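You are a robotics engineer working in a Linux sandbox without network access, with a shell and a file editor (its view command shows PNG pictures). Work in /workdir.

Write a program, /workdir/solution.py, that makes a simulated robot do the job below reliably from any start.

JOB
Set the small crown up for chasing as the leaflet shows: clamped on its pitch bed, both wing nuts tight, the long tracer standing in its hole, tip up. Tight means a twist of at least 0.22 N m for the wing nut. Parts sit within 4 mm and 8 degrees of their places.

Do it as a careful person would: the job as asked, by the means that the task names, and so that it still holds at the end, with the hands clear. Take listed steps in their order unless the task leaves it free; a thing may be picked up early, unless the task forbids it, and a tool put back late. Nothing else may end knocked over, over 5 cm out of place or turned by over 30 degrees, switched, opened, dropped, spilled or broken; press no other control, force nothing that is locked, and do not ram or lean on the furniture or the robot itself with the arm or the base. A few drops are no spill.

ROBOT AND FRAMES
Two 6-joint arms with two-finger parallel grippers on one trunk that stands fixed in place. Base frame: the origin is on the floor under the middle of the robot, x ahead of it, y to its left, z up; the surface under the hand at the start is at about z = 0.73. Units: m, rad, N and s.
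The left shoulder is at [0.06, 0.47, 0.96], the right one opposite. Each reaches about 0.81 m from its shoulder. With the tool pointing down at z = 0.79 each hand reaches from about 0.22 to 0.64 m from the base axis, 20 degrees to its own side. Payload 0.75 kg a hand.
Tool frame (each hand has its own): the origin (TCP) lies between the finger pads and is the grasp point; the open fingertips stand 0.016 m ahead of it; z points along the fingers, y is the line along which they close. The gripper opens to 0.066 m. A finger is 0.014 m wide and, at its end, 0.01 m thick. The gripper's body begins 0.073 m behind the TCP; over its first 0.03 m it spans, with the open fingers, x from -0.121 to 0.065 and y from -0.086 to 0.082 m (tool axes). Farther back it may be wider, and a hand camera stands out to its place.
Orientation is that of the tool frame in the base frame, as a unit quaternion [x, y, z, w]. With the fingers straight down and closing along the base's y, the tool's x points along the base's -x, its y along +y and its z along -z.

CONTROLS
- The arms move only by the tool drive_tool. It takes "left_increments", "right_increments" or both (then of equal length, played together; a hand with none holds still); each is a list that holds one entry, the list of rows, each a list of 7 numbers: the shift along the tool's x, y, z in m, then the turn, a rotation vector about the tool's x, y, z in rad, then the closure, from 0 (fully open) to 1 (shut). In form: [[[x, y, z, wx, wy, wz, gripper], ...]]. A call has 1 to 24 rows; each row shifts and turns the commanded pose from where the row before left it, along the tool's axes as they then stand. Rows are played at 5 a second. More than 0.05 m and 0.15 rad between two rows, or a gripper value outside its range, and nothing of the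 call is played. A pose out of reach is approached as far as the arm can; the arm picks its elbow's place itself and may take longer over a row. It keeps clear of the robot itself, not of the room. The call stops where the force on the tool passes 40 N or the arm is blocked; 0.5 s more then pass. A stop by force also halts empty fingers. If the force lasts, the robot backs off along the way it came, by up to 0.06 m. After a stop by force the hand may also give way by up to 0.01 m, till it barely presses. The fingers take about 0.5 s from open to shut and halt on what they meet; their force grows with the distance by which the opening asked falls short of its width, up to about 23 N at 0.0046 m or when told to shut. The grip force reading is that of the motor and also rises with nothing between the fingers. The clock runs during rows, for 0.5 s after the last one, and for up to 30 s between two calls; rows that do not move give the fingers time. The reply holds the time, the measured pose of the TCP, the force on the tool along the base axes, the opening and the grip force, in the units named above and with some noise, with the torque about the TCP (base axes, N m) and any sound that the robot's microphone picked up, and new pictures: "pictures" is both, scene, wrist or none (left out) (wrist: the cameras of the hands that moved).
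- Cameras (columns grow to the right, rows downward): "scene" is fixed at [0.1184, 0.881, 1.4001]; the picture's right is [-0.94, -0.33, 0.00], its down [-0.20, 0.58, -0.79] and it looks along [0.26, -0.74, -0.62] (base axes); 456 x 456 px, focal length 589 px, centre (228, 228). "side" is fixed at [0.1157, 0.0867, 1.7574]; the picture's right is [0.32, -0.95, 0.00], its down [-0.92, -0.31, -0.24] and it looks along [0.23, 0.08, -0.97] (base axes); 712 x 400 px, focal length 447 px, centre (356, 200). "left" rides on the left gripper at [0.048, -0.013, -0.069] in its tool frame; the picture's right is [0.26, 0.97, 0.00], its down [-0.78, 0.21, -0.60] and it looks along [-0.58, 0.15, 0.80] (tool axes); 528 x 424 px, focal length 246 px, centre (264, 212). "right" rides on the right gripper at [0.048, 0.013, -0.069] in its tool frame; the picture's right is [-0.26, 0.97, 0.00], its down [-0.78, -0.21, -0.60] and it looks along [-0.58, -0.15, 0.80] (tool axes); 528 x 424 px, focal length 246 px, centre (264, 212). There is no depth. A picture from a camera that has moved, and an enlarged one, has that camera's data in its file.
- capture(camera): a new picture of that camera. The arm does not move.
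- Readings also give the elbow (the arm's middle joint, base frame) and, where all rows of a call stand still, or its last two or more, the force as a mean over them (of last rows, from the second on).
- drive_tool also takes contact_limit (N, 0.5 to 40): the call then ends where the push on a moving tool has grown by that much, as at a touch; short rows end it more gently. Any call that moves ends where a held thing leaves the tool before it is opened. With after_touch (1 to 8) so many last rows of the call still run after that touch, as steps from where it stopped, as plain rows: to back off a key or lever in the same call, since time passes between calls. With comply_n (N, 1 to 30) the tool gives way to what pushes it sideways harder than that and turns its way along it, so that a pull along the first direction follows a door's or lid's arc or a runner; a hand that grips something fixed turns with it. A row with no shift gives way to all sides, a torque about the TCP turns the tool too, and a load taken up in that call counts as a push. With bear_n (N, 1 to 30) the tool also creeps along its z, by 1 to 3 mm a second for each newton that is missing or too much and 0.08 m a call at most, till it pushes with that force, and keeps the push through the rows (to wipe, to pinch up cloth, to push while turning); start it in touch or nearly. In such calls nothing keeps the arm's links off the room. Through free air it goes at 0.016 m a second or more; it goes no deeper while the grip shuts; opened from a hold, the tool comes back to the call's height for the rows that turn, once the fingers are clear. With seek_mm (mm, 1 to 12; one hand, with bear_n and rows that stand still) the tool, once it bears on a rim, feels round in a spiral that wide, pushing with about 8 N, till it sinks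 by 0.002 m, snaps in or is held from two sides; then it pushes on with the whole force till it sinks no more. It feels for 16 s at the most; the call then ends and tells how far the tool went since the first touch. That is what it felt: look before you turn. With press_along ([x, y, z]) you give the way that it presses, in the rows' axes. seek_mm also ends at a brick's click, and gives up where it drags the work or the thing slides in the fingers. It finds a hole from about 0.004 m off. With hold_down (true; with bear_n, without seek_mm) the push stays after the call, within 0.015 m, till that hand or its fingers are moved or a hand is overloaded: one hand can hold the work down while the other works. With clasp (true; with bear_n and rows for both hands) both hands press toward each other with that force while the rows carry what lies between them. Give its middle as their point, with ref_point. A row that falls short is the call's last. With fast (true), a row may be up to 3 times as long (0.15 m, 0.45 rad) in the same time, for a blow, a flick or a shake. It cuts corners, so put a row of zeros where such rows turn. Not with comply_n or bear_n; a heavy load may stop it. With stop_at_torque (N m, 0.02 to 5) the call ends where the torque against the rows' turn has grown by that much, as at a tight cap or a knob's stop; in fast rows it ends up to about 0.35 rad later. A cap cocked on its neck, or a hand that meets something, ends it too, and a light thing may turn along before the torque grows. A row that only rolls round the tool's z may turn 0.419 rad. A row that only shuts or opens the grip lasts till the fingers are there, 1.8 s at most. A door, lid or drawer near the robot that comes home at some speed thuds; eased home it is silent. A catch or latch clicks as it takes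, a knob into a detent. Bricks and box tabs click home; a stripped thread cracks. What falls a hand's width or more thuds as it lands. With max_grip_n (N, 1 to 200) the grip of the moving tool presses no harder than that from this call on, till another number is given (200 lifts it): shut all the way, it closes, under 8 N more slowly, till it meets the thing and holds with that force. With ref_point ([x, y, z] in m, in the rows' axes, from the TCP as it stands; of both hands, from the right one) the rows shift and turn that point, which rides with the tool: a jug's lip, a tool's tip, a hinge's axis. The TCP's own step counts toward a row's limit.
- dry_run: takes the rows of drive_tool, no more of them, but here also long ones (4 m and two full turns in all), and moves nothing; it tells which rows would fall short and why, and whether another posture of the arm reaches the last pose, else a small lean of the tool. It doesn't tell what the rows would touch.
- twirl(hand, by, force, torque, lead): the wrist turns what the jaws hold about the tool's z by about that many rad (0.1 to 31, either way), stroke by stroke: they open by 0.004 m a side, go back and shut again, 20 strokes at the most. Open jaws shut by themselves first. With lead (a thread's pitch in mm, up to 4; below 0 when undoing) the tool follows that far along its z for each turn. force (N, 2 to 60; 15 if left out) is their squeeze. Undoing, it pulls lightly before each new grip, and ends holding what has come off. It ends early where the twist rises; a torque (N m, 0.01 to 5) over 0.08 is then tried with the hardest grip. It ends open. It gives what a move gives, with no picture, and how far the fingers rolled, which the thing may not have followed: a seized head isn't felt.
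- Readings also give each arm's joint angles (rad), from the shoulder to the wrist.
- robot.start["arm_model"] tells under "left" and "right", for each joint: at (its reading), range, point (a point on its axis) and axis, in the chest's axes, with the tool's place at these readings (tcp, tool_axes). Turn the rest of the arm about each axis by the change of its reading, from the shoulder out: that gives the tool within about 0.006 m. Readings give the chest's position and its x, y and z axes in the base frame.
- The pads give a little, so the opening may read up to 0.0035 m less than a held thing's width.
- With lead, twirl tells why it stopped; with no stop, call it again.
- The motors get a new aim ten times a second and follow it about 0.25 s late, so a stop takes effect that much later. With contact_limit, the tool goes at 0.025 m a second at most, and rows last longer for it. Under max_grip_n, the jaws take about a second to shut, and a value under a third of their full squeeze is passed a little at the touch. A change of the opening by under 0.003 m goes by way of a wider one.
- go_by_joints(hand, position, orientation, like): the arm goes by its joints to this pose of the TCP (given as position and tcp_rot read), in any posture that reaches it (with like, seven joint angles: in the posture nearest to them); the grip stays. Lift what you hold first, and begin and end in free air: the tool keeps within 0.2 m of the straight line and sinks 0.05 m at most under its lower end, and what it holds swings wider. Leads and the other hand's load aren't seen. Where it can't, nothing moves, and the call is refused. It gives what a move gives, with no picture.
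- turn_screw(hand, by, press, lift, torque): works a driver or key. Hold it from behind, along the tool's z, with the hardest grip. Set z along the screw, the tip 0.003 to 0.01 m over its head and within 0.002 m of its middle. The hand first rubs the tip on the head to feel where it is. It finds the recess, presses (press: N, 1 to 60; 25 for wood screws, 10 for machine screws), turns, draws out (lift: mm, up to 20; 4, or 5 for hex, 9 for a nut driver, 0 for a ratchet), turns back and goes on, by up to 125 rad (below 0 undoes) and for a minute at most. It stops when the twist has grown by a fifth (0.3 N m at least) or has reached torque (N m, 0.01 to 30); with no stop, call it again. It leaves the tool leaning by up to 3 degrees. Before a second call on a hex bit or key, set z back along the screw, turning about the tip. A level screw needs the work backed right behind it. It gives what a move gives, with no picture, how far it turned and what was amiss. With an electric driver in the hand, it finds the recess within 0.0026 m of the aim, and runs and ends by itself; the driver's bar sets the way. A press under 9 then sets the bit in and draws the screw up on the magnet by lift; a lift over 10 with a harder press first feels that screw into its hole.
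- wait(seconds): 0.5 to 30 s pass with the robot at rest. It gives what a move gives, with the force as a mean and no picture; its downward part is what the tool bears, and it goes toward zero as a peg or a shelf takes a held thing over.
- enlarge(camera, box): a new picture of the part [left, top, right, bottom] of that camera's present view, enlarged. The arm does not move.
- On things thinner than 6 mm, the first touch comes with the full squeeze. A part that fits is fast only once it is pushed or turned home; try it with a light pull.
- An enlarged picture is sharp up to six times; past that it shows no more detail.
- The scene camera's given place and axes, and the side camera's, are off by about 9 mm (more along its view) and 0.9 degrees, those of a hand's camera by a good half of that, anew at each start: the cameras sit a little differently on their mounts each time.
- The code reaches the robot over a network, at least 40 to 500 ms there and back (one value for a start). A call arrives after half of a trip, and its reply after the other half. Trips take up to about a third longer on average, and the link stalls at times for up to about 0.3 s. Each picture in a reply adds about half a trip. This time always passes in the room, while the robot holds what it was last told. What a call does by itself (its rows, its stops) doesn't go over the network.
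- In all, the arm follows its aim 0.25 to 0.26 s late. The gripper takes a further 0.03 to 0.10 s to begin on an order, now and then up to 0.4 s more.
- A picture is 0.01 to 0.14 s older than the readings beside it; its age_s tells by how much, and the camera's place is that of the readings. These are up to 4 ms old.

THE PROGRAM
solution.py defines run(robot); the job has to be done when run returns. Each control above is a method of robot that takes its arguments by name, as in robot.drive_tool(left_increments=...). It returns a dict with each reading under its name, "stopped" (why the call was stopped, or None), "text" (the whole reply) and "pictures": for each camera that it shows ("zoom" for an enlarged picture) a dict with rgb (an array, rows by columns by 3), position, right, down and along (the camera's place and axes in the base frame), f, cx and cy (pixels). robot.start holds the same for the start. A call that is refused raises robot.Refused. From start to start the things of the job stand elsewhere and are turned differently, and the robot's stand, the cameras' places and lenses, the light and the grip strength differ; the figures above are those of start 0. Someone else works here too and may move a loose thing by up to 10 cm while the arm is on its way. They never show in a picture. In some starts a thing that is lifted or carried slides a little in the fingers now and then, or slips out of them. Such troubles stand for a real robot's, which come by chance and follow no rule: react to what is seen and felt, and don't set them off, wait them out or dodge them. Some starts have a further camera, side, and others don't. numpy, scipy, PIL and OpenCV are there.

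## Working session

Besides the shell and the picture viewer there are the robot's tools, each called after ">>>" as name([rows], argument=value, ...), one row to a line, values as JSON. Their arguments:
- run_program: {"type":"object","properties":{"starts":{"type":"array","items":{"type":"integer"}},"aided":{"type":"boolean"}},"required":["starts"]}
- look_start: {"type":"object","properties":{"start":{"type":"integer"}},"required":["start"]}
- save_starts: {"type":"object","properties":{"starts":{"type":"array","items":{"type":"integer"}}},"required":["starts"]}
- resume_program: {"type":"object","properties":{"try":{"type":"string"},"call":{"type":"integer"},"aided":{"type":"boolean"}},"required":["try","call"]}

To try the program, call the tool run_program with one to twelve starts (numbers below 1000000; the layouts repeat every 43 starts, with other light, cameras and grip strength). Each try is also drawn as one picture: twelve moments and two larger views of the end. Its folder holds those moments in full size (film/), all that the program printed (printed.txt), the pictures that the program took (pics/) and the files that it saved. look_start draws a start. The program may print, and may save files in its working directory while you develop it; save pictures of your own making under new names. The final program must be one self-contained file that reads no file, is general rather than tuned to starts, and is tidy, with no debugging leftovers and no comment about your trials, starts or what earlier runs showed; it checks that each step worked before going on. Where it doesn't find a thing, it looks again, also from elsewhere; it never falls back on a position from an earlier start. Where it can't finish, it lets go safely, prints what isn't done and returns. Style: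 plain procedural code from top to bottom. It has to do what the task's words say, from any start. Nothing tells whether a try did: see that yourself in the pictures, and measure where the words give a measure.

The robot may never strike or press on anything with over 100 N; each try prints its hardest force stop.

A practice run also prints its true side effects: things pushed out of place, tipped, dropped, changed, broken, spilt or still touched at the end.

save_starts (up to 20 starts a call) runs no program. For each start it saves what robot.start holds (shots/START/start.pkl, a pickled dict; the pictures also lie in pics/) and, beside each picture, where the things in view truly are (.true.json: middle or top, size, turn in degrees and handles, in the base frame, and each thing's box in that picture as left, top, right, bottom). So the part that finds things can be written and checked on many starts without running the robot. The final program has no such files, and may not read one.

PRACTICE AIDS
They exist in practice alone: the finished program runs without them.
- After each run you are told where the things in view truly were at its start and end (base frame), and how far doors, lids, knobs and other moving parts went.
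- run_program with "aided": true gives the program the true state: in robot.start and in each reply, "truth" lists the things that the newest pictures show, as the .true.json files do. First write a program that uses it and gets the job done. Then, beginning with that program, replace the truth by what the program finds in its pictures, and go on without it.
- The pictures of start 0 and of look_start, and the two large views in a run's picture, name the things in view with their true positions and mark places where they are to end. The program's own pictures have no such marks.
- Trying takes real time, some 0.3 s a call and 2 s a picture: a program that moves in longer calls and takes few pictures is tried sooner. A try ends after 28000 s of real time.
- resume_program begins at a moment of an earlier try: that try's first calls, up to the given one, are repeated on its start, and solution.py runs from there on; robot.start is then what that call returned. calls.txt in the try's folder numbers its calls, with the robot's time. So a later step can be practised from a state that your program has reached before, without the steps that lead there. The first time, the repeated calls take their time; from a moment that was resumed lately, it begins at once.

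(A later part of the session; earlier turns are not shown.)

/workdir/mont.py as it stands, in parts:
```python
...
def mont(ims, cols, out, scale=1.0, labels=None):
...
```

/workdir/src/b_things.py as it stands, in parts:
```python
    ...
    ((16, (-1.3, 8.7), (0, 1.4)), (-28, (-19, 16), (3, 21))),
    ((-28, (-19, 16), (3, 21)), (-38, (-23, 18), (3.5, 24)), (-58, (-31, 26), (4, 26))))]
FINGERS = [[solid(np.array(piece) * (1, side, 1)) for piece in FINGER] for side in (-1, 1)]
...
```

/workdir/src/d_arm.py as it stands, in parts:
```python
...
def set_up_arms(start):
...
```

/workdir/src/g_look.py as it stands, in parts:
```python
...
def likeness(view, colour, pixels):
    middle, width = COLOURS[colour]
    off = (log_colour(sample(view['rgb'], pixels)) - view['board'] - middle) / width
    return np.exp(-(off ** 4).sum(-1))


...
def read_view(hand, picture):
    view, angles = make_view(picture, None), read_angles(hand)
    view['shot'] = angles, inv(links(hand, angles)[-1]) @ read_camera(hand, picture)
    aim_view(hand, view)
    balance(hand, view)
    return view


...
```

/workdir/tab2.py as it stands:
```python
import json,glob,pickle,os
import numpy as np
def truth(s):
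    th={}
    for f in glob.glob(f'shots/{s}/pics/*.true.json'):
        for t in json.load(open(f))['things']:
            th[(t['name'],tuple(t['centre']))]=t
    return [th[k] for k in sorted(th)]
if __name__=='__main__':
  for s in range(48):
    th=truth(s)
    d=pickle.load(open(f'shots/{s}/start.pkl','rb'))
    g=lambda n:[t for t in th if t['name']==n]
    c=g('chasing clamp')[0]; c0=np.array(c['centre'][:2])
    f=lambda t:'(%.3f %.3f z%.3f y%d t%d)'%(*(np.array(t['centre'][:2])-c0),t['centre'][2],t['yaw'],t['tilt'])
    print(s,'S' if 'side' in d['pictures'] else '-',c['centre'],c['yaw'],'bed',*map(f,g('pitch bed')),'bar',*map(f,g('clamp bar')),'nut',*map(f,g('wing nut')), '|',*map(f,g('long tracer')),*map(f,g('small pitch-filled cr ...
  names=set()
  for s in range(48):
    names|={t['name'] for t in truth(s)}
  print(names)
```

```bash
cd /workdir && cat src/f_move.py src/g_look.py; cat dev.py; cat an17.py; cat devlib.py
```

```text
# ---------------------------------------------------------------- moving

ROBOT = {}


def call(control, **arguments):
    reply = getattr(ROBOT['robot'], control)(**arguments)
    NOW.update(reply)
    return reply


def grip_for(gap):
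    return float(np.clip(1 - gap / 0.066, 0, 1))


def play(hand, aims, rest=0, **options):
    """Leads the commanded pose through the aims, a row each; tells whether the arm went all the way."""
    arm = ARMS[hand]
    aims = [arm['aim'], *aims]
    rows = [[*to_six(inv(start) @ end).tolist(), arm['grip']] for start, end in zip(aims, aims[1:])]
    rows += [[0, 0, 0, 0, 0, 0, arm['grip']]] * rest
    for first in range(0, len(rows), 24):
        reply = call('drive_tool', **{hand + '_increments': [rows[first:first + 24]]}, **options)
        if reply['stopped'] or 'out of reach' in reply['text']:
            arm['aim'] = read_tool(hand)
            return False
    arm['aim'] = aims[-1]
    return True


def set_grip(hand, grip, **options):
    ARMS[hand]['grip'] = grip
    return play(hand, [], rest=1, **options)


def play_angles(hand, waypoints, stride=0.04, turn=0.14, **options):
    """Leads the commanded joint angles through the waypoints, in rows no longer than a stride and a turn."""
    aims, start = [], solve_angles(hand, ARMS[hand]['aim'])
    for end in waypoints:
        count = 1
        while True:
            poses = [links(hand, angles)[-1] for angles in np.linspace(start, end, count + 1)]
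            steps = np.array([between(a, b) for a, b in zip(poses, poses[1:])])
            excess = max(norm(steps[:, :3]).max() / stride, norm(steps[:, 3:]).max() / turn,
                         np.abs(end - start).max() / count / 0.2)
            if excess <= 1:
                break
            count = max(count + 1, int(count * excess))
        aims += poses[1:]
        start = end
    return play(hand, aims, **options)


def dead_band(hand, angles):
    """The middle and half width of the band by which each joint's command leads its reading, for sag and friction."""
    reach = norm((links(hand, angles)[5] @ shift(z=0.06))[:2, 3])
    middle = np.array([0, 9 - 38 * reach, 2, 0, -3.5, 0]) * MM + ARMS[hand]['trim']
    return middle, np.array([4, 30 * reach - 2, 7, 2.5, 2.5, 4]) * MM


def follow(hand, waypoints, learn=True, **options):
    """Takes the joints' readings through the waypoints, commanding as much beyond each as friction holds them back."""
    arm = ARMS[hand]
    start = at = solve_angles(hand, read_tool(hand))
    lead, commands = solve_angles(hand, arm['aim']) - at, []
    for angles in waypoints:
        middle, half = dead_band(hand, angles)
        change = angles - at
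        way = np.sign(change) * (np.abs(change) > 0.0008)
        edge = middle + way * half * np.where(np.abs(change) > 0.02, 1, 0.75)
        short = ((edge - lead) * way > 0) | (np.abs(change) > 0.02)
        lead, at = np.where(short, edge, lead), angles
        commands.append(np.maximum(angles + lead, LOWEST - 0.1))
    went = play_angles(hand, commands, **options)
    if went and learn:
        at = solve_angles(hand, read_tool(hand))
        moved = ((at - start) * way > 0.003) | (np.abs(change) > 0.02)
        arm['trim'] = np.clip(arm['trim'] + 0.4 * moved * (commands[-1] - at - middle - way * half), -0.05, 0.05)
    return went


def slide(hand, goal, stride=0.012, **options):
    """Moves the tool along a straight line."""
    start = tool(hand)
    way = between(start, goal)
    count = int(max(norm(way[:3]) / stride, norm(way[3:]) / 0.1)) + 1
    poses = np.array([nudged(start, way * share) for share in np.arange(1, count + 1) / count])
    return follow(hand, angles_for(hand, poses), **options)


def settle(hand, goal, within=0.001, tries=6, point=(0, 0, 0)):
    """Corrects the tool's pose till a point that rides with it is within so much of its place; returns the miss."""
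    for attempt in range(tries + 1):
        miss = apply(goal, point) - apply(tool(hand), point)
        turned = norm(between(tool(hand), goal)[3:])
        if attempt == tries or (norm(miss * (1, 1, 0.6)) < within and turned < 12 * within):
            return miss
        slide(hand, goal, rest=1)


def route(hand, goal):
    """Joint waypoints to the goal angles that keep the hand and its load clear, rising no more than needed."""
    start, points, parts = read_angles(hand), moving_skin(hand), obstacles()

    def room(angles):
        return clearance(apply(true_tool(hand, angles), points), parts)

    def free(begin, end, least):
        count = int(np.abs(end - begin) @ (0.6, 0.6, 0.5, 0.25, 0.25, 0.13) / 0.015) + 3
        return all(room(angles) > least for angles in np.linspace(begin, end, count)[1:-1])

    rise = np.array([0, -1, 0, 0, 0, 0])
    at_start, at_goal = min(room(start), 0.018) - 0.003, min(room(goal), 0.018) - 0.003
    if free(start, goal, min(at_start, at_goal, 0.015) if np.abs(goal - start).max() < 0.3 else 0.018):
        return [goal]
    for height in (0.05, 0.1, 0.16, 0.24, 0.33, 0.45, 0.6):
        for up, down in ((height, 0), (0, height), (height, height / 3), (height / 3, height), (height, height)):
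            first, second = start + up * rise, goal + down * rise
            if free(first, second, 0.02) and free(start, first, at_start) and free(second, goal, at_goal):
                return [first] * (up > 0) + [second] * (down > 0) + [goal]
    return None


def travel(hand, goal, **options):
    """Takes the tool to a pose by a clear way; tells whether it got there."""
    angles = angles_for(hand, goal)
    waypoints = route(hand, angles) if in_range(angles) else None
    if waypoints is None:
        return False
    stride = 0.04 if ARMS[hand]['held'] is None else 0.025
    return follow(hand, waypoints, stride=stride, rest=1, **options)


def park(hand):
    """Puts the arm up and out of the way, on its own side."""
    angles = np.array([0.15, -0.35, 1.95, 0, 1.45, 0.15])
    if np.abs(read_angles(hand) - angles)[:3].max() > 0.1:
        travel(hand, true_tool(hand, angles))


# ---------------------------------------------------------------- looking

# Colours against the board's, as the middle and half width of log(red/green), log(green/blue) and log brightness.
COLOURS = {'red': ((0.46, 0.26, -0.3), (0.14, 0.14, 1.2)), 'wood': ((0.19, 0.34, 0.0), (0.08, 0.12, 1.2)),
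           'brass': ((0.22, 0.9, -0.3), (0.17, 0.42, 1.2)), 'silver': ((0.05, 0.13, 0.4), (0.07, 0.085, 0.8)),
           'pitch': ((0.045, 0.11, -1.1), (0.07, 0.08, 0.8)), 'steel': ((0.05, 0.15, -0.4), (0.08, 0.1, 0.8))}


def log_colour(rgb):
    logs = np.log(rgb + 8)
    return np.stack([logs[..., 0] - logs[..., 1], logs[..., 1] - logs[..., 2], logs.mean(-1)], -1)


def likeness(view, colour, pixels):
    middle, width = COLOURS[colour]
    off = (log_colour(sample(view['rgb'], pixels)) - view['board'] - middle) / width
    return np.exp(-(off ** 4).sum(-1))


def grid(xs, ys, z, spacing):
    x, y = np.meshgrid(np.arange(*xs, spacing), np.arange(*ys, spacing), indexing='ij')
    return np.stack([x, y, np.full(x.shape, z)], -1)


def balance(hand, view):
    """Notes the board's colour in this view, or keeps the last one where little of the board is seen."""
    points = grid((-0.14, 0.21), (-0.36, 0.36), 0, 0.008).reshape(-1, 3)
    points = points[in_sight(view, points)]
    board = ARMS[hand].setdefault('board', np.array([-0.025, -0.01, 4.83]))
    if len(points) > 30:
        colours = log_colour(sample(view['rgb'], project(view, points)[None]))[0]
        for width in ((0.1, 0.1, 0.6), (0.03, 0.03, 0.5)):
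            near = colours[(np.abs(colours - board) < width).all(1)]
            board = np.median(near, 0) if len(near) > 25 else board
    ARMS[hand]['board'] = view['board'] = board


def aim_view(hand, view):
    """Gives the view its camera's true pose, and the fingers that hide part of it."""
    view['camera'] = true_camera(hand, view['shot'], ARMS[hand]['errors'])
    view['tool'] = view['camera'] @ inv(mount(hand))
    view['hiding'] = fingers_at(view['tool'], NOW[hand + '_finger_gap'])


def read_view(hand, picture):
    view, angles = make_view(picture, None), read_angles(hand)
    view['shot'] = angles, inv(links(hand, angles)[-1]) @ read_camera(hand, picture)
    aim_view(hand, view)
    balance(hand, view)
    return view


def past(view, but=None):
    """The view with the base and the known things added to what hides part of it."""
    bodies = [] if but is BASE else [(BASE, np.eye(4))]
    for thing in THINGS.values():
        if thing is not but and thing['pose'] is not None:
            bodies.append((thing['shape'], thing['pose']))
    for hand in HANDS:
        held = ARMS[hand]['held']
        if held is not None and held is not but:
            bodies.append((held['shape'], tool(hand) @ held['in_hand']))
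    return dict(view, hiding=view['hiding'] + bodies)


def sight_base(hand, view):
    """Fits the base in the view and learns the arm's errors from it; tells whether the base was found."""
    camera, slopes = camera_slopes(hand, view['shot'])
    spread = slopes @ ARMS[hand]['spread'] @ slopes.T + 4 * WOBBLE
    seen = past(view, BASE)
    pixels, _, moves = edge_points(seen, BASE, np.eye(4))
    if len(pixels) < 100:
        return False
    doubt = np.sqrt(((moves @ spread) * moves).sum(1).mean())
    fits = []
    for roll in ((-3, 0, 3) if doubt > 4 else (0,)):
        base = camera @ spin(2, roll * DEG) @ inv(camera)
        if doubt > 2:
            du, dv = best_slide(seen, BASE, base, int(min(4 * doubt, 60)))[0] * 0.85 / view['f']
            base = camera @ to_pose([0, 0, 0, -dv, du, 0]) @ inv(camera) @ base
        fits.append(fit([seen], BASE, base, spread, (12, 6, 4, 3) if doubt > 2 else (6, 3, 3)))
    base, score, information = max(fits, key=lambda found: found[1])
    if score < 0.62:
        return False
    note_sighting(hand, view['shot'], inv(base) @ camera, information)
    aim_view(hand, view)
    balance(hand, view)
    return True


def snap(hand):
    """A view from where the hand is."""
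    return read_view(hand, call('capture', camera=hand)['pictures'][hand])


def close_up(hand, view, points, most=4):
    """An enlarged view of these points, if that is worth a picture."""
    size = np.array(view['rgb'].shape[1::-1])
    pixels = project(view, points)
    zoom = min(most, *(size / (np.ptp(pixels, axis=0) + 24)))
    if zoom < 1.5:
        return view
    corner = np.clip((pixels.min(0) + pixels.max(0) - size / zoom) / 2, 0, size - size / zoom)
    box = [int(side) for side in (*corner, *(corner + size / zoom))]
    return read_view(hand, call('enlarge', camera=hand, box=box)['pictures']['zoom'])


def view_pose(hand, target, distance, roll=None, lean=0.0, swing=0.0, above=0.02):
    """The tool pose, of those that are reached and clear, that best sees the target from this far.

    Roll is the tool's heading in the work frame; lean and swing tip it away from the shoulder and across that way.
    """
    toward = target[:2] - foot(hand, ARMS[hand]['errors'])[:2, 3]
    heading = np.arctan2(toward[1], toward[0])
    rolls = heading + np.arange(-150, 151, 30) * DEG if roll is None else roll + np.array([0, -20, 20, -40, 40]) * DEG
    sight = apply(mount(hand), distance * np.array([0, -np.sin(21 * DEG), np.cos(21 * DEG)]))
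    poses, costs = [], []
    for extra in np.arange(-10, 51, 6) * DEG:
        for turn in rolls:
            pose = spin(2, heading) @ spin(1, -lean - extra) @ spin(0, swing) @ spin(2, turn - heading) @ DOWN
            poses.append(shift(*target) @ pose @ shift(*-sight))
            costs.append(2 * abs(extra) + (0 if roll is None else abs(turn - roll)))
    angles = angles_for(hand, np.array(poses))
    costs = costs + 0.1 * np.abs(angles - read_angles(hand)).max(1)
    points, parts = moving_skin(hand), obstacles()
    for k in np.argsort(costs):
        if in_range(angles[k]) and clearance(apply(poses[k], points), parts, 0.06) >= above:
            return poses[k]
    return None


def look(hand, target, distance, **options):
    """Goes to look at a point and returns the view, or None where the arm cannot."""
    pose = view_pose(hand, np.asarray(target, float), distance, **options)
    if pose is None or not travel(hand, pose):
        return None
    return snap(hand)


def spot_base(views):
    """The base's rough pose, from where the views show its red wood; None if they do not."""
    plane = grid((0.1, 0.8), (-0.6, 0.6), 0.776, 0.005)
    red = np.zeros(plane.shape[:2], np.float32)
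    for view in views:
        seen = in_sight(view, plane.reshape(-1, 3)).reshape(red.shape)
        red += seen * (2 * likeness(view, 'red', project(view, plane)) - 1)
    around = grid((-0.17, 0.171), (-0.17, 0.171), 0, 0.005)
    best = (0.0, None)
    for yaw in np.arange(-90, 90, 3) * DEG:
        outside = (np.abs(apply(spin(2, -yaw), around))[..., :2] - (0.085, 0.12)).max(-1)
        kernel = np.where(outside < 0, 1.0, np.where(outside < 0.025, -0.5, 0))
        votes = cv2.filter2D(red, -1, kernel / np.abs(kernel).sum(), borderType=cv2.BORDER_CONSTANT)
        if votes.max() > best[0]:
            x, y, _ = plane.reshape(-1, 3)[votes.argmax()]
            best = (votes.max(), shift(x, y, 0.7445) @ spin(2, yaw))
    return best[1] if best[0] > 0.5 else None
import glob,os,pickle,sys
for f in sorted(glob.glob('/workdir/src/[a-y]_*.py')): exec(compile(open(f).read(),f,'exec'))
from mont import mont
from plot import plot
import devlib as dl
from vis0 import pics
np.set_printoptions(precision=3,suppress=True,linewidth=200)
def overlay(view,items,scale=1,cols=((0,255,0),(255,0,255),(0,255,255),(255,255,0),(255,0,0))):
    im=cv2.resize(np.clip(view['rgb'],0,255).astype(np.uint8),None,fx=scale,fy=scale,interpolation=cv2.INTER_CUBIC)
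    for k,(shape,pose) in enumerate(items):
        px=edge_points(view,shape,pose,3/scale)[0]
        for u,v in np.round((px+.5)*scale-.5).astype(int): im[v,u]=cols[k%len(cols)]
    return im
def offline_calib(s,n=None):
    """calibrate ARMS from cams.pkl sightings of start s"""
    out=pickle.load(open('cams.pkl','rb'))[s]
    st=pickle.load(open(f'shots/{s}/start.pkl','rb')); set_up_arms(st); B=out[0]['B']
    for h in HANDS:
        ARMS[h]['foot']=inv(B)@ARMS[h]['foot']
        for o in [o for o in out if o['h']==h and o['sc']>.68 and o['n']>200][:n]:
            C=shift(*-ARMS[h]['shoulder'])@B@o['C0']
            w=np.linalg.inv(np.linalg.inv(o['info'])+WOBBLE)
            ARMS[h]['sightings'].append(((o['q'],inv(links(h,o['q'])[-1])@C),o['C'],w))
        learn_errors(h); learn_errors(h)
def offview(p):
    h=p['cam']; NOW.update(p['r']); q=read_angles(h)
    return make_view(p,true_camera(h,(q,inv(links(h,q)[-1])@read_camera(h,p)),ARMS[h]['errors']))
import fit0
def sheet(p,C,O,U,V,ur,vr,res=.0002,grid=.01,gam=.6): return fit0.sheet(p,C,O,U,V,ur,vr,res,grid,gam)
def offview(p):
    h=p['cam']; NOW.update(p['r']); q=read_angles(h)
    v=make_view(p,true_camera(h,(q,inv(links(h,q)[-1])@read_camera(h,p)),ARMS[h]['errors']))
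    v['hiding']=fingers_at(v['camera']@inv(mount(h)),NOW[h+'_finger_gap']); return v
def true_poses(s,th=None):
    from tab2 import truth
    c=[t for t in truth(s) if t['name']=='chasing clamp'][0]['centre']; out=[]
    for t in th or truth(s):
        A=shift(*(np.array(t['centre'])-[c[0],c[1],.745])); y=t.get('yaw',0)*DEG
        if t['name']=='pitch bed': out.append(('bed',A@spin(2,y+90*DEG)@shift(z=-.015)))
        if t['name']=='clamp bar': out.append(('bar',A@spin(2,y+90*DEG)@shift(z=-.0045)))
        if t['name']=='wing nut': out.append(('nut',A@spin(2,y)@shift(z=-.011)))
        if t['name']=='long tracer': out.append(('tracer',A@spin(1,90*DEG)))
        if t['name'].startswith('small pitch'): out.append(('crown',A@spin(2,y)@spin(0,-90*DEG)))
    return out
SHAPES=dict(bed=BED,bar=BAR,nut=NUT,tracer=TRACER,crown=CROWN)
def crop(v,shape,pose,size=300,pad=1.15,gam=.7,extra=[]):
    px=project(v,apply(pose,np.vstack([p['corners'] for p in shape]))); c=(px.min(0)+px.max(0))/2; k=size/((px.max(0)-px.min(0)).max()*pad)
    M=np.array([[k,0,size/2-k*c[0]],[0,k,size/2-k*c[1]]])
    w=dict(v,rgb=255*(np.clip(cv2.warpAffine(v['rgb'],M,(size,size),flags=cv2.INTER_CUBIC),0,255)/255)**gam,f=v['f']*k,centre=v['centre']*k+M[:,2])
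    return overlay(w,[(shape,pose)]+extra)
from dev import *
from tab2 import truth
for s in range(48):
    st=pickle.load(open(f'shots/{s}/start.pkl','rb')); set_up_arms(st)
    c=[t for t in truth(s) if t['name']=='chasing clamp'][0]['centre']
    V=[read_view(h,st['pictures'][h]) for h in HANDS]
    B=spot_base(V)
    print(s,None if B is None else (np.round((B[:2,3]-c[:2])*1e3),round(to_six(B)[5]/DEG)),end='; ')
import numpy as np, pickle, time
from scipy.spatial.transform import Rotation as Rot
LOG=[]
def call(robot,name,**kw):
    r=getattr(robot,name)(**kw)
    LOG.append((name,kw,r))
    return r
def save():
    pickle.dump(LOG,open('log.pkl','wb'))
def T(R,p):
    M=np.eye(4); M[:3,:3]=R; M[:3,3]=p; return M
def pose(r,h):
    return T(Rot.from_quat(r[h+'_tcp_rot']).as_matrix(),r[h+'_position'])
DOWN=np.diag([-1.,1,-1])
def Rz(a): c,s=np.cos(a),np.sin(a); return np.array([[c,-s,0],[s,c,0],[0,0,1]])
def Ry(a): c,s=np.cos(a),np.sin(a); return np.array([[c,0,s],[0,1,0],[-s,0,c]])
def Rx(a): c,s=np.cos(a),np.sin(a); return np.array([[1,0,0],[0,c,-s],[0,s,c]])
def down(yaw=0,pitch=0,roll=0):
    return Rot.from_euler('xyz',[roll,pitch,yaw],degrees=True).as_matrix()@DOWN
SG={'left':-1,'right':1}
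L1=np.hypot(.3,.06);OFF=np.arctan2(.06,.3);L2=.3;L3=.2
LO=np.array([-3.0,-1.78,.3,-3.0,0.15,-3.0]);HI=np.array([3.0,1.19,3.05,3.0,2.15,3.0])
def shoulder(h): return np.array([.06,-.47*SG[h],.96])
def fk(h,q):
    s=SG[h];A=Rz(s*q[0]);B=A@Ry(q[1]+q[2]);R=B@Rz(s*q[3])@Ry(q[4])@Rz(s*q[5])
    return T(R,shoulder(h)+L1*(A@Ry(q[1]+OFF))[:,2]+L2*B[:,2]+L3*R[:,2])
def ik(h,G,check=True):
    s=SG[h];w=G[:3,3]-L3*G[:3,2]-shoulder(h);d=np.linalg.norm(w)
    c=(d*d-L1*L1-L2*L2)/(2*L1*L2)
    if c>1: return None
    e=np.arccos(c);a=np.arctan2(w[1],w[0])
    u=np.arctan2(np.hypot(w[0],w[1]),w[2])-np.arctan2(L2*np.sin(e),L1+L2*c)
    W=(Rz(a)@Ry(u+e)).T@G[:3,:3]
    q=np.array([s*a,u-OFF,e+OFF,s*np.arctan2(W[1,2],W[0,2]),np.arccos(W[2,2]),s*np.arctan2(W[2,1],-W[2,0])])
    return q if not check or ((q>LO).all() and (q<HI).all()) else None
def joints(r,h): return np.array(r[h+'_joint angles'])[[0,1,3,4,5,6]]
def drive(robot,h,rw,**kw):
    while rw:
        r=call(robot,'drive_tool',**{h+'_increments':[rw[:24]]},**(kw if len(rw)<=24 else {k:v for k,v in kw.items() if k!='pictures'})); rw=rw[24:]
        if r['stopped'] or 'out of reach' in r['text']: print('STOP',r['stopped'],[l for l in r['text'].split('\n') if 'reach' in l]); CMD[h]=pose(r,h); break
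    return r
def show(r,h,tag=''):
    P=pose(r,h); e=Rot.from_matrix(P[:3,:3]@DOWN.T).as_euler('xyz',degrees=True)
    print(tag,r['clock'],np.round(P[:3,3]*1000,1),np.round(e,2),r[h+'_force'],r[h+'_torque'],r[h+'_finger_gap'],r[h+'_gripper_force'],r['stopped'] or '')
CMD={}
def step(A,B,g):
    D=np.linalg.inv(A)@B
    return [float(x) for x in [*D[:3,3],*Rot.from_matrix(D[:3,:3]).as_rotvec(),g]]
def goto(robot,h,G,g=0,**kw):
    if h not in CMD: CMD[h]=pose(robot.start,h)
    A=CMD[h];qa=ik(h,A,False);qb=ik(h,G)
    if qb is None: print('unreachable'); return None
    for n in range(1,200):
        P=[A]
        for t in np.arange(1,n+1)/n:
            M=fk(h,qa+(qb-qa)*t); M[2,3]=max(M[2,3],A[2,3]+(G[2,3]-A[2,3])*t); P.append(M)
        rw=[step(a,b,g) for a,b in zip(P,P[1:])]
        if max(np.linalg.norm(r[:3]) for r in rw)<.035 and max(np.linalg.norm(r[3:6]) for r in rw)<.14: break
    CMD[h]=G
    return drive(robot,h,rw+[[0,0,0,0,0,0,g]]*2,**kw)
def campose(p):
    return T(np.array([p['right'],p['down'],p['along']]).T,p['position'])
def zoom_at(robot,cam,p,X,z):
    c=np.linalg.inv(campose(p))@np.r_[X,1]
    u=p['cx']+p['f']*c[0]/c[2]; v=p['cy']+p['f']*c[1]/c[2]
    H,W=p['rgb'].shape[:2]; w=W/z/2; hh=H/z/2
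    u=np.clip(u,w,W-w); v=np.clip(v,hh,H-hh)
    return call(robot,'enlarge',camera=cam,box=[int(u-w),int(v-hh),int(u+w),int(v+hh)])
def view(X,dist,yaw,pitch,roll=0,up=18):
    """tool pose whose camera sees X at dist, 'up' degrees above the picture's middle"""
    R=down(yaw,pitch,roll); a=np.radians(35-up)
    return T(R,X-R@(np.array([.048,0,-.069])+dist*np.array([-np.sin(a),0,np.cos(a)])))
```

View /workdir/start0/pics/000_scene.png

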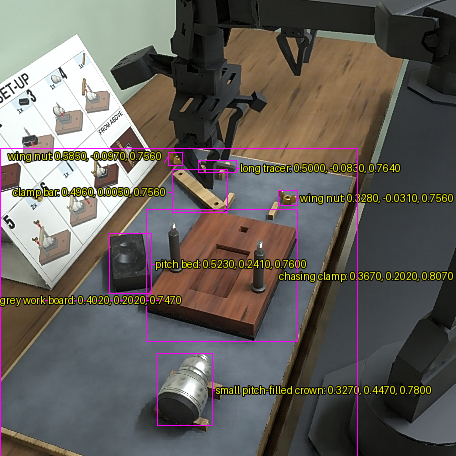

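View /workdir/start0/pics/000_side.png

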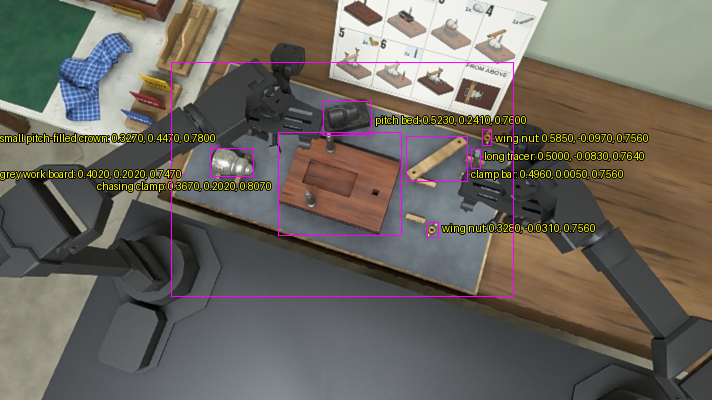

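```bash
cd /workdir && python3 tab2.py; cat mont.py plot.py; sed -n 1,40p vis0.py
```

```text
0 S [0.367, 0.202, 0.807] -90.0 bed (0.156 0.039 z0.760 y-58 t0) bar (0.129 -0.197 z0.756 y-126 t13) nut (-0.039 -0.233 z0.756 y-20 t0) (0.218 -0.299 z0.756 y4 t0) | (0.133 -0.285 z0.764 y-90 t90) (-0.040 0.245 z0.780 y0 t90)
1 S [0.367, 0.102, 0.807] -90.0 bed (0.183 0.102 z0.760 y110 t0) bar (-0.022 -0.242 z0.752 y46 t0) nut (-0.055 -0.152 z0.756 y-2 t0) (0.190 -0.124 z0.756 y-36 t0) | (0.133 -0.285 z0.764 y-90 t90) (-0.040 0.245 z0.780 y0 t90)
2 S [0.367, 0.002, 0.807] -90.0 bed (0.098 0.327 z0.760 y17 t0) bar (0.159 -0.067 z0.752 y-16 t0) nut (-0.044 -0.295 z0.756 y126 t0) (0.043 -0.282 z0.756 y30 t0) | (0.133 -0.285 z0.764 y-90 t90) (-0.040 0.245 z0.780 y0 t90)
3 S [0.417, 0.052, 0.807] -90.0 bed (0.081 0.184 z0.760 y175 t0) bar (0.020 -0.190 z0.761 y-90 t0) nut (-0.061 -0.322 z0.756 y34 t0) (0.204 -0.155 z0.756 y-128 t0) | (0.133 -0.285 z0.764 y-90 t90) (-0.040 0.245 z0.780 y0 t90)
4 S [0.367, 0.002, 0.807] -90.0 bed (0.043 0.302 z0.760 y-83 t0) bar (-0.024 -0.297 z0.752 y-126 t0) nut (0.114 -0.347 z0.756 y71 t0) (0.130 -0.187 z0.756 y99 t0) | (0.133 -0.285 z0.764 y-90 t90) (-0.040 0.245 z0.780 y0 t90)
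5 S [0.417, 0.002, 0.807] -90.0 bed (0.134 0.226 z0.760 y-116 t0) bar (0.020 -0.190 z0.761 y-90 t0) nut (0.055 -0.242 z0.756 y-99 t0) (0.146 -0.069 z0.756 y132 t0) | (0.133 -0.285 z0.764 y-90 t90) (-0.040 0.245 z0.780 y0 t90)
6 S [0.417, 0.052, 0.807] -90.0 bed (0.083 0.297 z0.760 y-144 t0) bar (0.057 -0.326 z0.752 y-83 t0) nut (0.055 -0.240 z0.756 y-98 t0) (0.181 -0.047 z0.756 y-15 t0) | (0.133 -0.285 z0.764 y-90 t90) (-0.040 0.245 z0.780 y0 t90)
7 S [0.367, 0.002, 0.807] -90.0 bed (0.168 0.312 z0.760 y-34 t0) bar (0.186 -0.072 z0.752 y172 t0) nut (0.002 -0.281 z0.756 y92 t0) (0.126 -0.238 z0.756 y145 t0) | (0.133 -0.285 z0.764 y-90 t90) (-0.040 0.245 z0.780 y0 t90)
8 S [0.417, 0.002, 0.807] -90.0 bed (0.125 0.265 z0.760 y137 t0) bar (0.020 -0.190 z0.761 y-90 t0) nut (0.072 -0.236 z0.756 y-144 t0) (0.125 -0.341 z0.756 y46 t0) | (0.133 -0.285 z0.764 y-90 t90) (-0.040 0.245 z0.780 y0 t90)
9 S [0.417, -0.048, 0.807] -90.0 bed (0.109 0.196 z0.760 y165 t0) bar (0.155 -0.132 z0.752 y153 t0) nut (-0.116 -0.316 z0.756 y7 t0) (-0.097 -0.206 z0.756 y-23 t0) | (0.133 -0.285 z0.764 y-90 t90) (-0.040 0.245 z0.780 y0 t90)
10 S [0.367, 0.002, 0.807] -90.0 bed (0.177 0.279 z0.760 y-81 t0) bar (0.145 -0.210 z0.752 y-56 t0) nut (0.112 -0.361 z0.756 y-7 t0) (0.151 -0.059 z0.756 y171 t0) | (0.133 -0.285 z0.764 y-90 t90) (-0.040 0.245 z0.780 y0 t90)
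11 S [0.417, 0.052, 0.807] -90.0 bed (0.125 0.309 z0.760 y-153 t0) bar (0.020 -0.190 z0.761 y-90 t0) nut (-0.074 -0.354 z0.756 y-54 t0) (-0.023 -0.300 z0.756 y141 t0) | (0.133 -0.285 z0.764 y-90 t90) (-0.040 0.245 z0.780 y0 t90)
12 S [0.417, 0.052, 0.807] -90.0 bed (0.095 0.221 z0.760 y14 t0) bar (-0.016 -0.239 z0.752 y-90 t0) nut (-0.124 -0.187 z0.756 y100 t0) (0.207 -0.183 z0.756 y-7 t0) | (0.133 -0.285 z0.764 y-90 t90) (-0.040 0.245 z0.780 y0 t90)
13 S [0.417, 0.002, 0.807] -90.0 bed (0.044 0.222 z0.760 y-99 t0) bar (0.136 -0.140 z0.752 y-7 t0) nut (-0.041 -0.149 z0.756 y9 t0) (0.192 -0.149 z0.756 y89 t0) | (0.133 -0.285 z0.764 y-90 t90) (-0.040 0.245 z0.780 y0 t90)
14 S [0.367, 0.202, 0.807] -90.0 bed (0.166 -0.044 z0.760 y-95 t0) bar (0.043 -0.228 z0.756 y-94 t13) nut (-0.073 -0.254 z0.756 y-105 t0) (-0.044 -0.381 z0.741 y26 t0) | (0.133 -0.285 z0.764 y-90 t90) (-0.040 0.245 z0.780 y0 t90)
15 S [0.417, -0.048, 0.807] -90.0 bed (0.045 0.198 z0.760 y-86 t0) bar (0.137 -0.108 z0.752 y-168 t0) nut (-0.023 -0.244 z0.756 y132 t0) (0.043 -0.254 z0.756 y16 t0) | (0.133 -0.285 z0.764 y-90 t90) (-0.040 0.245 z0.780 y0 t90)
16 S [0.467, 0.102, 0.807] -90.0 bed (0.165 0.280 z0.760 y123 t0) bar (0.020 -0.190 z0.761 y-90 t0) nut (0.017 -0.300 z0.756 y-110 t0) (0.089 -0.355 z0.756 y-90 t0) | (0.133 -0.285 z0.764 y-90 t90) (-0.040 0.245 z0.780 y0 t90)
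17 S [0.367, 0.002, 0.807] -90.0 bed (0.169 0.259 z0.760 y130 t0) bar (0.110 -0.357 z0.752 y-89 t0) nut (-0.055 -0.225 z0.756 y-131 t0) (0.185 -0.109 z0.756 y130 t0) | (0.133 -0.285 z0.764 y-90 t90) (-0.040 0.245 z0.780 y0 t90)
18 S [0.417, -0.048, 0.807] -90.0 bed (0.096 0.195 z0.760 y97 t0) bar (0.104 -0.209 z0.752 y125 t0) nut (-0.053 -0.247 z0.756 y152 t0) (-0.031 -0.399 z0.738 y-3 t98) | (0.133 -0.285 z0.764 y-90 t90) (-0.040 0.245 z0.780 y0 t90)
19 S [0.367, 0.002, 0.807] -90.0 bed (0.155 0.244 z0.760 y41 t0) bar (0.000 -0.265 z0.756 y141 t11) nut (0.006 -0.389 z0.738 y35 t98) (0.139 -0.161 z0.756 y81 t0) | (0.133 -0.285 z0.764 y-90 t90) (-0.040 0.245 z0.780 y0 t90)
20 S [0.467, 0.102, 0.807] -90.0 bed (0.114 0.310 z0.760 y108 t0) bar (-0.011 -0.350 z0.752 y93 t0) nut (-0.110 -0.225 z0.756 y169 t0) (0.142 -0.324 z0.756 y-1 t0) | (0.133 -0.285 z0.764 y-90 t90) (-0.040 0.245 z0.780 y0 t90)
21 S [0.367, 0.002, 0.807] -90.0 bed (0.060 0.262 z0.760 y111 t0) bar (0.040 -0.234 z0.752 y-87 t0) nut (0.124 -0.066 z0.756 y172 t0) (0.162 -0.119 z0.756 y-113 t0) | (0.133 -0.285 z0.764 y-90 t90) (-0.040 0.245 z0.780 y0 t90)
22 S [0.417, 0.052, 0.807] -90.0 bed (0.136 0.183 z0.760 y90 t0) bar (-0.041 -0.342 z0.752 y91 t0) nut (-0.007 -0.153 z0.756 y-165 t0) (0.127 -0.332 z0.756 y-50 t0) | (0.133 -0.285 z0.764 y-90 t90) (-0.040 0.245 z0.780 y0 t90)
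23 S [0.367, -0.098, 0.807] -90.0 bed (0.080 0.223 z0.760 y-38 t0) bar (-0.005 -0.351 z0.752 y-97 t0) nut (0.015 -0.147 z0.756 y176 t0) (0.215 -0.285 z0.756 y-101 t0) | (0.133 -0.285 z0.764 y-90 t90) (-0.040 0.245 z0.780 y0 t90)
24 S [0.467, 0.102, 0.807] -90.0 bed (0.142 0.184 z0.760 y164 t0) bar (0.028 -0.239 z0.752 y-80 t0) nut (-0.071 -0.310 z0.756 y26 t0) (0.185 -0.343 z0.756 y-40 t0) | (0.133 -0.285 z0.764 y-90 t90) (-0.040 0.245 z0.780 y0 t90)
25 S [0.417, -0.048, 0.807] -90.0 bed (0.118 0.286 z0.760 y-151 t0) bar (0.128 -0.113 z0.752 y1 t0) nut (-0.104 -0.171 z0.756 y-90 t0) (-0.038 -0.398 z0.738 y-3 t98) | (0.133 -0.285 z0.764 y-90 t90) (-0.040 0.245 z0.780 y0 t90)
26 S [0.367, 0.002, 0.807] -90.0 bed (0.081 0.236 z0.760 y21 t0) bar (0.162 -0.095 z0.752 y30 t0) nut (-0.091 -0.298 z0.756 y175 t0) (0.048 -0.244 z0.756 y-62 t0) | (0.133 -0.285 z0.764 y-90 t90) (-0.040 0.245 z0.780 y0 t90)
27 S [0.367, 0.002, 0.807] -90.0 bed (0.064 0.235 z0.760 y178 t0) bar (-0.025 -0.261 z0.752 y57 t0) nut (0.131 -0.115 z0.756 y-74 t0) (0.172 -0.249 z0.756 y176 t0) | (0.133 -0.285 z0.764 y-90 t90) (-0.040 0.245 z0.780 y0 t90)
28 S [0.367, 0.002, 0.807] -90.0 bed (0.124 0.312 z0.760 y-124 t0) bar (0.130 -0.233 z0.752 y101 t0) nut (-0.032 -0.154 z0.756 y168 t0) (0.046 -0.304 z0.756 y-14 t0) | (0.133 -0.285 z0.764 y-90 t90) (-0.040 0.245 z0.780 y0 t90)
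29 S [0.367, 0.052, 0.807] -90.0 bed (0.104 0.318 z0.760 y-165 t0) bar (0.020 -0.190 z0.761 y-90 t0) nut (-0.086 -0.317 z0.756 y-171 t0) (0.090 -0.250 z0.756 y-27 t0) | (0.133 -0.285 z0.764 y-90 t90) (-0.040 0.245 z0.780 y0 t90)
30 S [0.417, -0.048, 0.807] -90.0 bed (0.061 0.351 z0.760 y-89 t0) bar (0.020 -0.190 z0.761 y-90 t0) nut (-0.120 -0.226 z0.756 y-34 t0) (-0.095 -0.284 z0.756 y-61 t0) | (0.133 -0.285 z0.764 y-90 t90) (-0.040 0.245 z0.780 y0 t90)
31 S [0.417, 0.102, 0.807] -90.0 bed (0.180 0.248 z0.760 y94 t0) bar (-0.011 -0.250 z0.752 y98 t0) nut (-0.130 -0.142 z0.756 y-91 t0) (-0.024 -0.334 z0.756 y144 t0) | (0.133 -0.285 z0.764 y-90 t90) (-0.040 0.245 z0.780 y0 t90)
32 S [0.417, -0.048, 0.807] -90.0 bed (0.129 0.228 z0.760 y-36 t0) bar (0.129 -0.244 z0.752 y-98 t0) nut (-0.047 -0.322 z0.756 y-56 t0) (0.147 -0.093 z0.756 y-57 t0) | (0.133 -0.285 z0.764 y-90 t90) (-0.040 0.245 z0.780 y0 t90)
33 S [0.367, -0.048, 0.807] -90.0 bed (0.160 0.101 z0.760 y136 t0) bar (0.155 -0.121 z0.752 y23 t0) nut (0.032 -0.213 z0.756 y81 t0) (0.142 -0.366 z0.756 y15 t0) | (0.133 -0.285 z0.764 y-90 t90) (-0.040 0.245 z0.780 y0 t90)
34 S [0.367, -0.098, 0.807] -90.0 bed (0.112 0.284 z0.760 y-84 t0) bar (0.015 -0.267 z0.756 y150 t7) nut (0.104 -0.386 z0.738 y7 t98) (0.152 -0.222 z0.756 y-4 t0) | (0.133 -0.285 z0.764 y-90 t90) (-0.040 0.245 z0.780 y0 t90)
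35 S [0.417, -0.098, 0.807] -90.0 bed (0.138 0.206 z0.760 y159 t0) bar (-0.036 -0.250 z0.752 y-70 t0) nut (0.080 -0.337 z0.756 y83 t0) (0.129 -0.236 z0.756 y38 t0) | (0.133 -0.285 z0.764 y-90 t90) (-0.040 0.245 z0.780 y0 t90)
36 S [0.367, 0.002, 0.807] -90.0 bed (0.086 0.274 z0.760 y61 t0) bar (0.102 -0.180 z0.758 y79 t6) nut (0.126 -0.369 z0.756 y-112 t0) (0.135 0.017 z0.756 y156 t0) | (0.133 -0.285 z0.764 y-90 t90) (-0.040 0.245 z0.780 y0 t90)
37 S [0.467, 0.052, 0.807] -90.0 bed (0.135 0.310 z0.760 y34 t0) bar (-0.028 -0.268 z0.757 y-174 t5) nut (0.052 -0.270 z0.756 y-121 t0) (0.109 -0.337 z0.756 y162 t0) | (0.133 -0.285 z0.764 y-90 t90) (-0.040 0.245 z0.780 y0 t90)
38 S [0.367, 0.002, 0.807] -90.0 bed (0.139 0.280 z0.760 y-155 t0) bar (0.000 -0.293 z0.752 y6 t0) nut (0.097 -0.244 z0.756 y166 t0) (0.195 -0.162 z0.756 y3 t0) | (0.133 -0.285 z0.764 y-90 t90) (-0.040 0.245 z0.780 y0 t90)
39 S [0.417, -0.098, 0.807] -90.0 bed (0.088 0.324 z0.760 y-100 t0) bar (0.020 -0.190 z0.761 y-90 t0) nut (0.001 -0.349 z0.756 y-127 t0) (0.202 -0.174 z0.756 y19 t0) | (0.133 -0.285 z0.764 y-90 t90) (-0.040 0.245 z0.780 y0 t90)
40 S [0.417, 0.002, 0.807] -90.0 bed (0.113 0.286 z0.760 y39 t0) bar (0.020 -0.190 z0.761 y-90 t0) nut (0.152 -0.023 z0.756 y39 t0) (0.159 -0.175 z0.756 y-18 t0) | (0.133 -0.285 z0.764 y-90 t90) (-0.040 0.245 z0.780 y0 t90)
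41 S [0.367, 0.002, 0.807] -90.0 bed (0.047 0.306 z0.760 y-107 t0) bar (0.155 -0.179 z0.752 y170 t0) nut (-0.101 -0.341 z0.756 y95 t0) (0.037 -0.318 z0.756 y6 t0) | (0.132 -0.285 z0.764 y-90 t90) (-0.040 0.245 z0.780 y0 t90)
42 S [0.417, -0.048, 0.807] -90.0 bed (0.072 0.330 z0.760 y-31 t0) bar (0.020 -0.190 z0.761 y-90 t0) nut (0.087 -0.367 z0.756 y-112 t0) (0.196 -0.133 z0.756 y146 t0) | (0.133 -0.285 z0.764 y-90 t90) (-0.040 0.245 z0.780 y0 t90)
43 S [0.367, 0.202, 0.807] -90.0 bed (0.156 0.039 z0.760 y-58 t0) bar (0.129 -0.197 z0.756 y-126 t13) nut (-0.039 -0.233 z0.756 y-20 t0) (0.218 -0.299 z0.756 y4 t0) | (0.133 -0.285 z0.764 y-90 t90) (-0.040 0.245 z0.780 y0 t90)
44 S [0.367, 0.102, 0.807] -90.0 bed (0.183 0.102 z0.760 y110 t0) bar (-0.022 -0.242 z0.752 y46 t0) nut (-0.055 -0.152 z0.756 y-2 t0) (0.190 -0.124 z0.756 y-36 t0) | (0.133 -0.285 z0.764 y-90 t90) (-0.040 0.245 z0.780 y0 t90)
45 S [0.367, 0.002, 0.807] -90.0 bed (0.098 0.327 z0.760 y17 t0) bar (0.159 -0.067 z0.752 y-15 t0) nut (-0.044 -0.295 z0.756 y126 t0) (0.043 -0.282 z0.756 y30 t0) | (0.133 -0.285 z0.764 y-90 t90) (-0.040 0.245 z0.780 y0 t90)
46 S [0.417, 0.052, 0.807] -90.0 bed (0.081 0.184 z0.760 y175 t0) bar (0.020 -0.190 z0.761 y-90 t0) nut (-0.061 -0.322 z0.756 y34 t0) (0.204 -0.155 z0.756 y-128 t0) | (0.133 -0.285 z0.764 y-90 t90) (-0.040 0.245 z0.780 y0 t90)
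47 S [0.367, 0.002, 0.807] -90.0 bed (0.043 0.302 z0.760 y-83 t0) bar (-0.024 -0.297 z0.752 y-126 t0) nut (0.114 -0.347 z0.756 y71 t0) (0.130 -0.187 z0.756 y99 t0) | (0.133 -0.285 z0.764 y-90 t90) (-0.040 0.245 z0.780 y0 t90)
{'long tracer', 'pitch bed', 'red name plate', 'plate block', 'wing nut', 'grey work board', 'yellow name plate', 'small pitch-filled crown', 'clamp bar', 'blue name plate', 'leaflet', 'chasing clamp'}
from PIL import Image, ImageDraw
import numpy as np, sys
def mont(ims, cols, out, scale=1.0, labels=None):
    ims=[Image.open(i).convert('RGB') if isinstance(i,str) else (Image.fromarray(np.ascontiguousarray(i)) if isinstance(i,np.ndarray) else i) for i in ims]
    ims=[i.convert('RGB') for i in ims]
    if scale!=1: ims=[i.resize((int(i.width*scale),int(i.height*scale)),Image.LANCZOS if scale<1 else Image.BICUBIC) for i in ims]
    w=max(i.width for i in ims); h=max(i.height for i in ims)
    rows=(len(ims)+cols-1)//cols
    M=Image.new('RGB',(w*cols,h*rows))
    d=ImageDraw.Draw(M)
    for k,i in enumerate(ims):
        M.paste(i,((k%cols)*w,(k//cols)*h))
        if labels: d.text(((k%cols)*w+3,(k//cols)*h+3),str(labels[k]),fill=(255,255,0))
    M.save(out)
import numpy as np, cv2
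COL=[(220,0,0),(0,150,0),(0,0,230),(200,130,0),(160,0,160),(0,150,150),(0,0,0)]
def plot(series,w=420,h=260,title='',dots=False):
    im=np.full((h,w,3),255,np.uint8)
    X=np.concatenate([s[0] for s in series]);Y=np.concatenate([s[1] for s in series])
    x0,x1,y0,y1=X.min(),X.max(),Y.min(),Y.max(); y1+=1e-9; x1+=1e-9
    f=lambda x,y:np.c_[40+(np.array(x)-x0)/(x1-x0)*(w-50),h-20-(np.array(y)-y0)/(y1-y0)*(h-35)].round().astype(np.int32)
    def ticks(a,b):
        s=10**np.floor(np.log10((b-a)/3)); s*=1 if (b-a)/s<8 else 2 if (b-a)/s<16 else 5
        return np.arange(np.ceil(a/s),b/s)*s
    for t in ticks(y0,y1):
        p=f([x0,x1],[t,t]); cv2.line(im,tuple(p[0].tolist()),tuple(p[1].tolist()),(220,220,220)); cv2.putText(im,'%g'%round(t,6),(0,int(p[0,1])+3),0,.35,(0,0,0))
    for t in ticks(x0,x1):
        p=f([t,t],[y0,y1]); cv2.line(im,tuple(p[0].tolist()),tuple(p[1].tolist()),(220,220,220)); cv2.putText(im,'%g'%round(t,6),(int(p[0,0])-8,h-5),0,.35,(0,0,0))
    for k,(x,y) in enumerate(series):
        p=f(x,y)
        if not dots: cv2.polylines(im,[p],False,COL[k%7],1,cv2.LINE_AA)
        for u in p: cv2.circle(im,tuple(u.tolist()),2 if dots else 1,COL[k%7],-1)
    cv2.putText(im,title,(45,11),0,.4,(0,0,0)); return im
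import numpy as np, cv2, pickle
from devlib import *
from scipy.optimize import least_squares
np.set_printoptions(precision=4,suppress=True,linewidth=200)
def pics(run):
    L=pickle.load(open(f'runs/{run}/log.pkl','rb')); out=[]; last=None; cam=None
    for n,kw,r in L:
        if 'clock' in r: last=r
        for c,p in r['pictures'].items():
            p=dict(p); p['cam']=kw.get('camera',c) if c=='zoom' else c; p['kind']=c; p['r']=last; out.append(p)
    return out
def proj(p,C,X):
    c=(np.atleast_2d(X)-C[:3,3])@C[:3,:3]
    return c[:,:2]/c[:,2:]*p['f']+[p['cx']-.5,p['cy']-.5]
def back(p,C,uv,z):
    uv=np.atleast_2d(uv).astype(float); d=np.c_[(uv-[p['cx']-.5,p['cy']-.5])/p['f'],np.ones(len(uv))]@C[:3,:3].T
    return C[:3,3]+d*((z-C[2,3])/d[:,2:])
def ortho(p,C,z,x0,x1,y0,y1,res):
    X,Y=np.meshgrid(np.arange(x1,x0,-res),np.arange(y1,y0,-res),indexing='ij')
    uv=proj(p,C,np.c_[X.ravel(),Y.ravel(),np.full(X.size,z)]).reshape(*X.shape,2).astype(np.float32)
    return cv2.remap(p['rgb'],uv[...,0],uv[...,1],cv2.INTER_CUBIC)
def delta(x): return T(Rot.from_rotvec(x[3:6]).as_matrix(),x[:3])
```

```bash
cd /workdir && python3 - <<'E'
import re
s=open('src/b_things.py').read()
s=s.replace("""    ((-28, (-19, 16), (3, 21)), (-38, (-23, 18), (3.5, 24)), (-58, (-31, 26), (4, 26))))]""","""    ((-28, (-19, 16), (3, 22)), (-58, (-31, 26), (4, 27))))]""")
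open('src/b_things.py','w').write(s)
E
cat > build.sh <<'E'
#!/bin/bash
# usage: build.sh [main file]
cd /workdir; cat src/[a-y]_*.py ${@:-src/z_main.py} > solution.py
python3 -c "import ast;ast.parse(open('solution.py').read())" && wc -l solution.py
E
chmod +x build.sh; export OMP_NUM_THREADS=1; time python3 an17.py
```

```text
0 (array([13., 18.]), 0); 1 (array([  3., -17.]), 0); 2 (array([-12.,   3.]), 6); 3 (array([-7., 13.]), -3); 4 (array([13., -7.]), 0); 5 (array([-12.,   3.]), 0); 6 (array([ 8., 13.]), 0); 7 (array([ -7., -12.]), 0); 8 (array([-17.,  -2.]), 0); 9 (array([-12., -22.]), 0); 10 (array([ 8., 28.]), -12); 11 (array([-12.,  -7.]), -6); 12 (array([-2., -2.]), 0); 13 None; 14 (array([13., 23.]), 0); 15 (array([ 8., -7.]), 0); 16 (array([8., 8.]), 0); 17 (array([ 8., 23.]), -3); 18 (array([8., 8.]), 0); 19 (array([-2., -7.]), 6); 20 (array([8., 3.]), 3); 21 (array([ 13., -27.]), 0); 22 (array([-12.,  28.]), -3); 23 (array([8., 8.]), -3); 24 None; 25 (array([ 3., 18.]), 0); 26 (array([ 3., -2.]), -6); 27 (array([-2.,  3.]), 0); 28 (array([18., 18.]), -3); 29 (array([-17.,  18.]), 0); 30 (array([18., 13.]), 0); 31 (array([-27.,  18.]), 0); 32 (array([-7., -2.]), -3); 33 (array([-7.,  8.]), -3); 34 (array([-17.,  -7.]), 3); 35 (array([ -7., -12.]), -3); 36 (array([ -2., -17.]), 6); 37 (array([-22.,   3.]), 6); 38 (array([ 13., -12.]), 6); 39 (array([-12.,   8.]), 0); 40 (array([-12.,  -2.]), 0); 41 (array([-7., -7.]), -3); 42 (array([18., 13.]), 0); 43 None; 44 (array([  8., -12.]), 0); 45 (array([-7., 13.]), 0); 46 None; 47 (array([  8., -12.]), 0); 
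real	0m20.711s
user	0m20.072s
sys	0m0.354s
```

```bash
cd /workdir && export OMP_NUM_THREADS=1; cat > an18.py <<'E'
from dev import *
ims=[]
for s in (13,24,43,46):
    st=pickle.load(open(f'shots/{s}/start.pkl','rb')); set_up_arms(st)
    for h in HANDS:
        v=read_view(h,st['pictures'][h]); print(s,h,v['board'])
        px=np.stack(np.meshgrid(np.arange(528),np.arange(424)),-1)
        l=likeness(v,'red',px)
        ims+= [st['pictures'][h]['rgb'],np.repeat((l*255).astype(np.uint8)[...,None],3,2)]
mont(ims,4,'pics/m.png',.5)
E
python3 an18.py
```

```text
13 left [-0.025 -0.01   4.83 ]
13 right [-0.025 -0.01   4.83 ]
24 left [-0.025 -0.01   4.83 ]
24 right [-0.025 -0.01   4.83 ]
43 left [-0.025 -0.01   4.83 ]
43 right [-0.025 -0.01   4.83 ]
46 left [-0.025 -0.01   4.83 ]
46 right [-0.025 -0.01   4.83 ]
```

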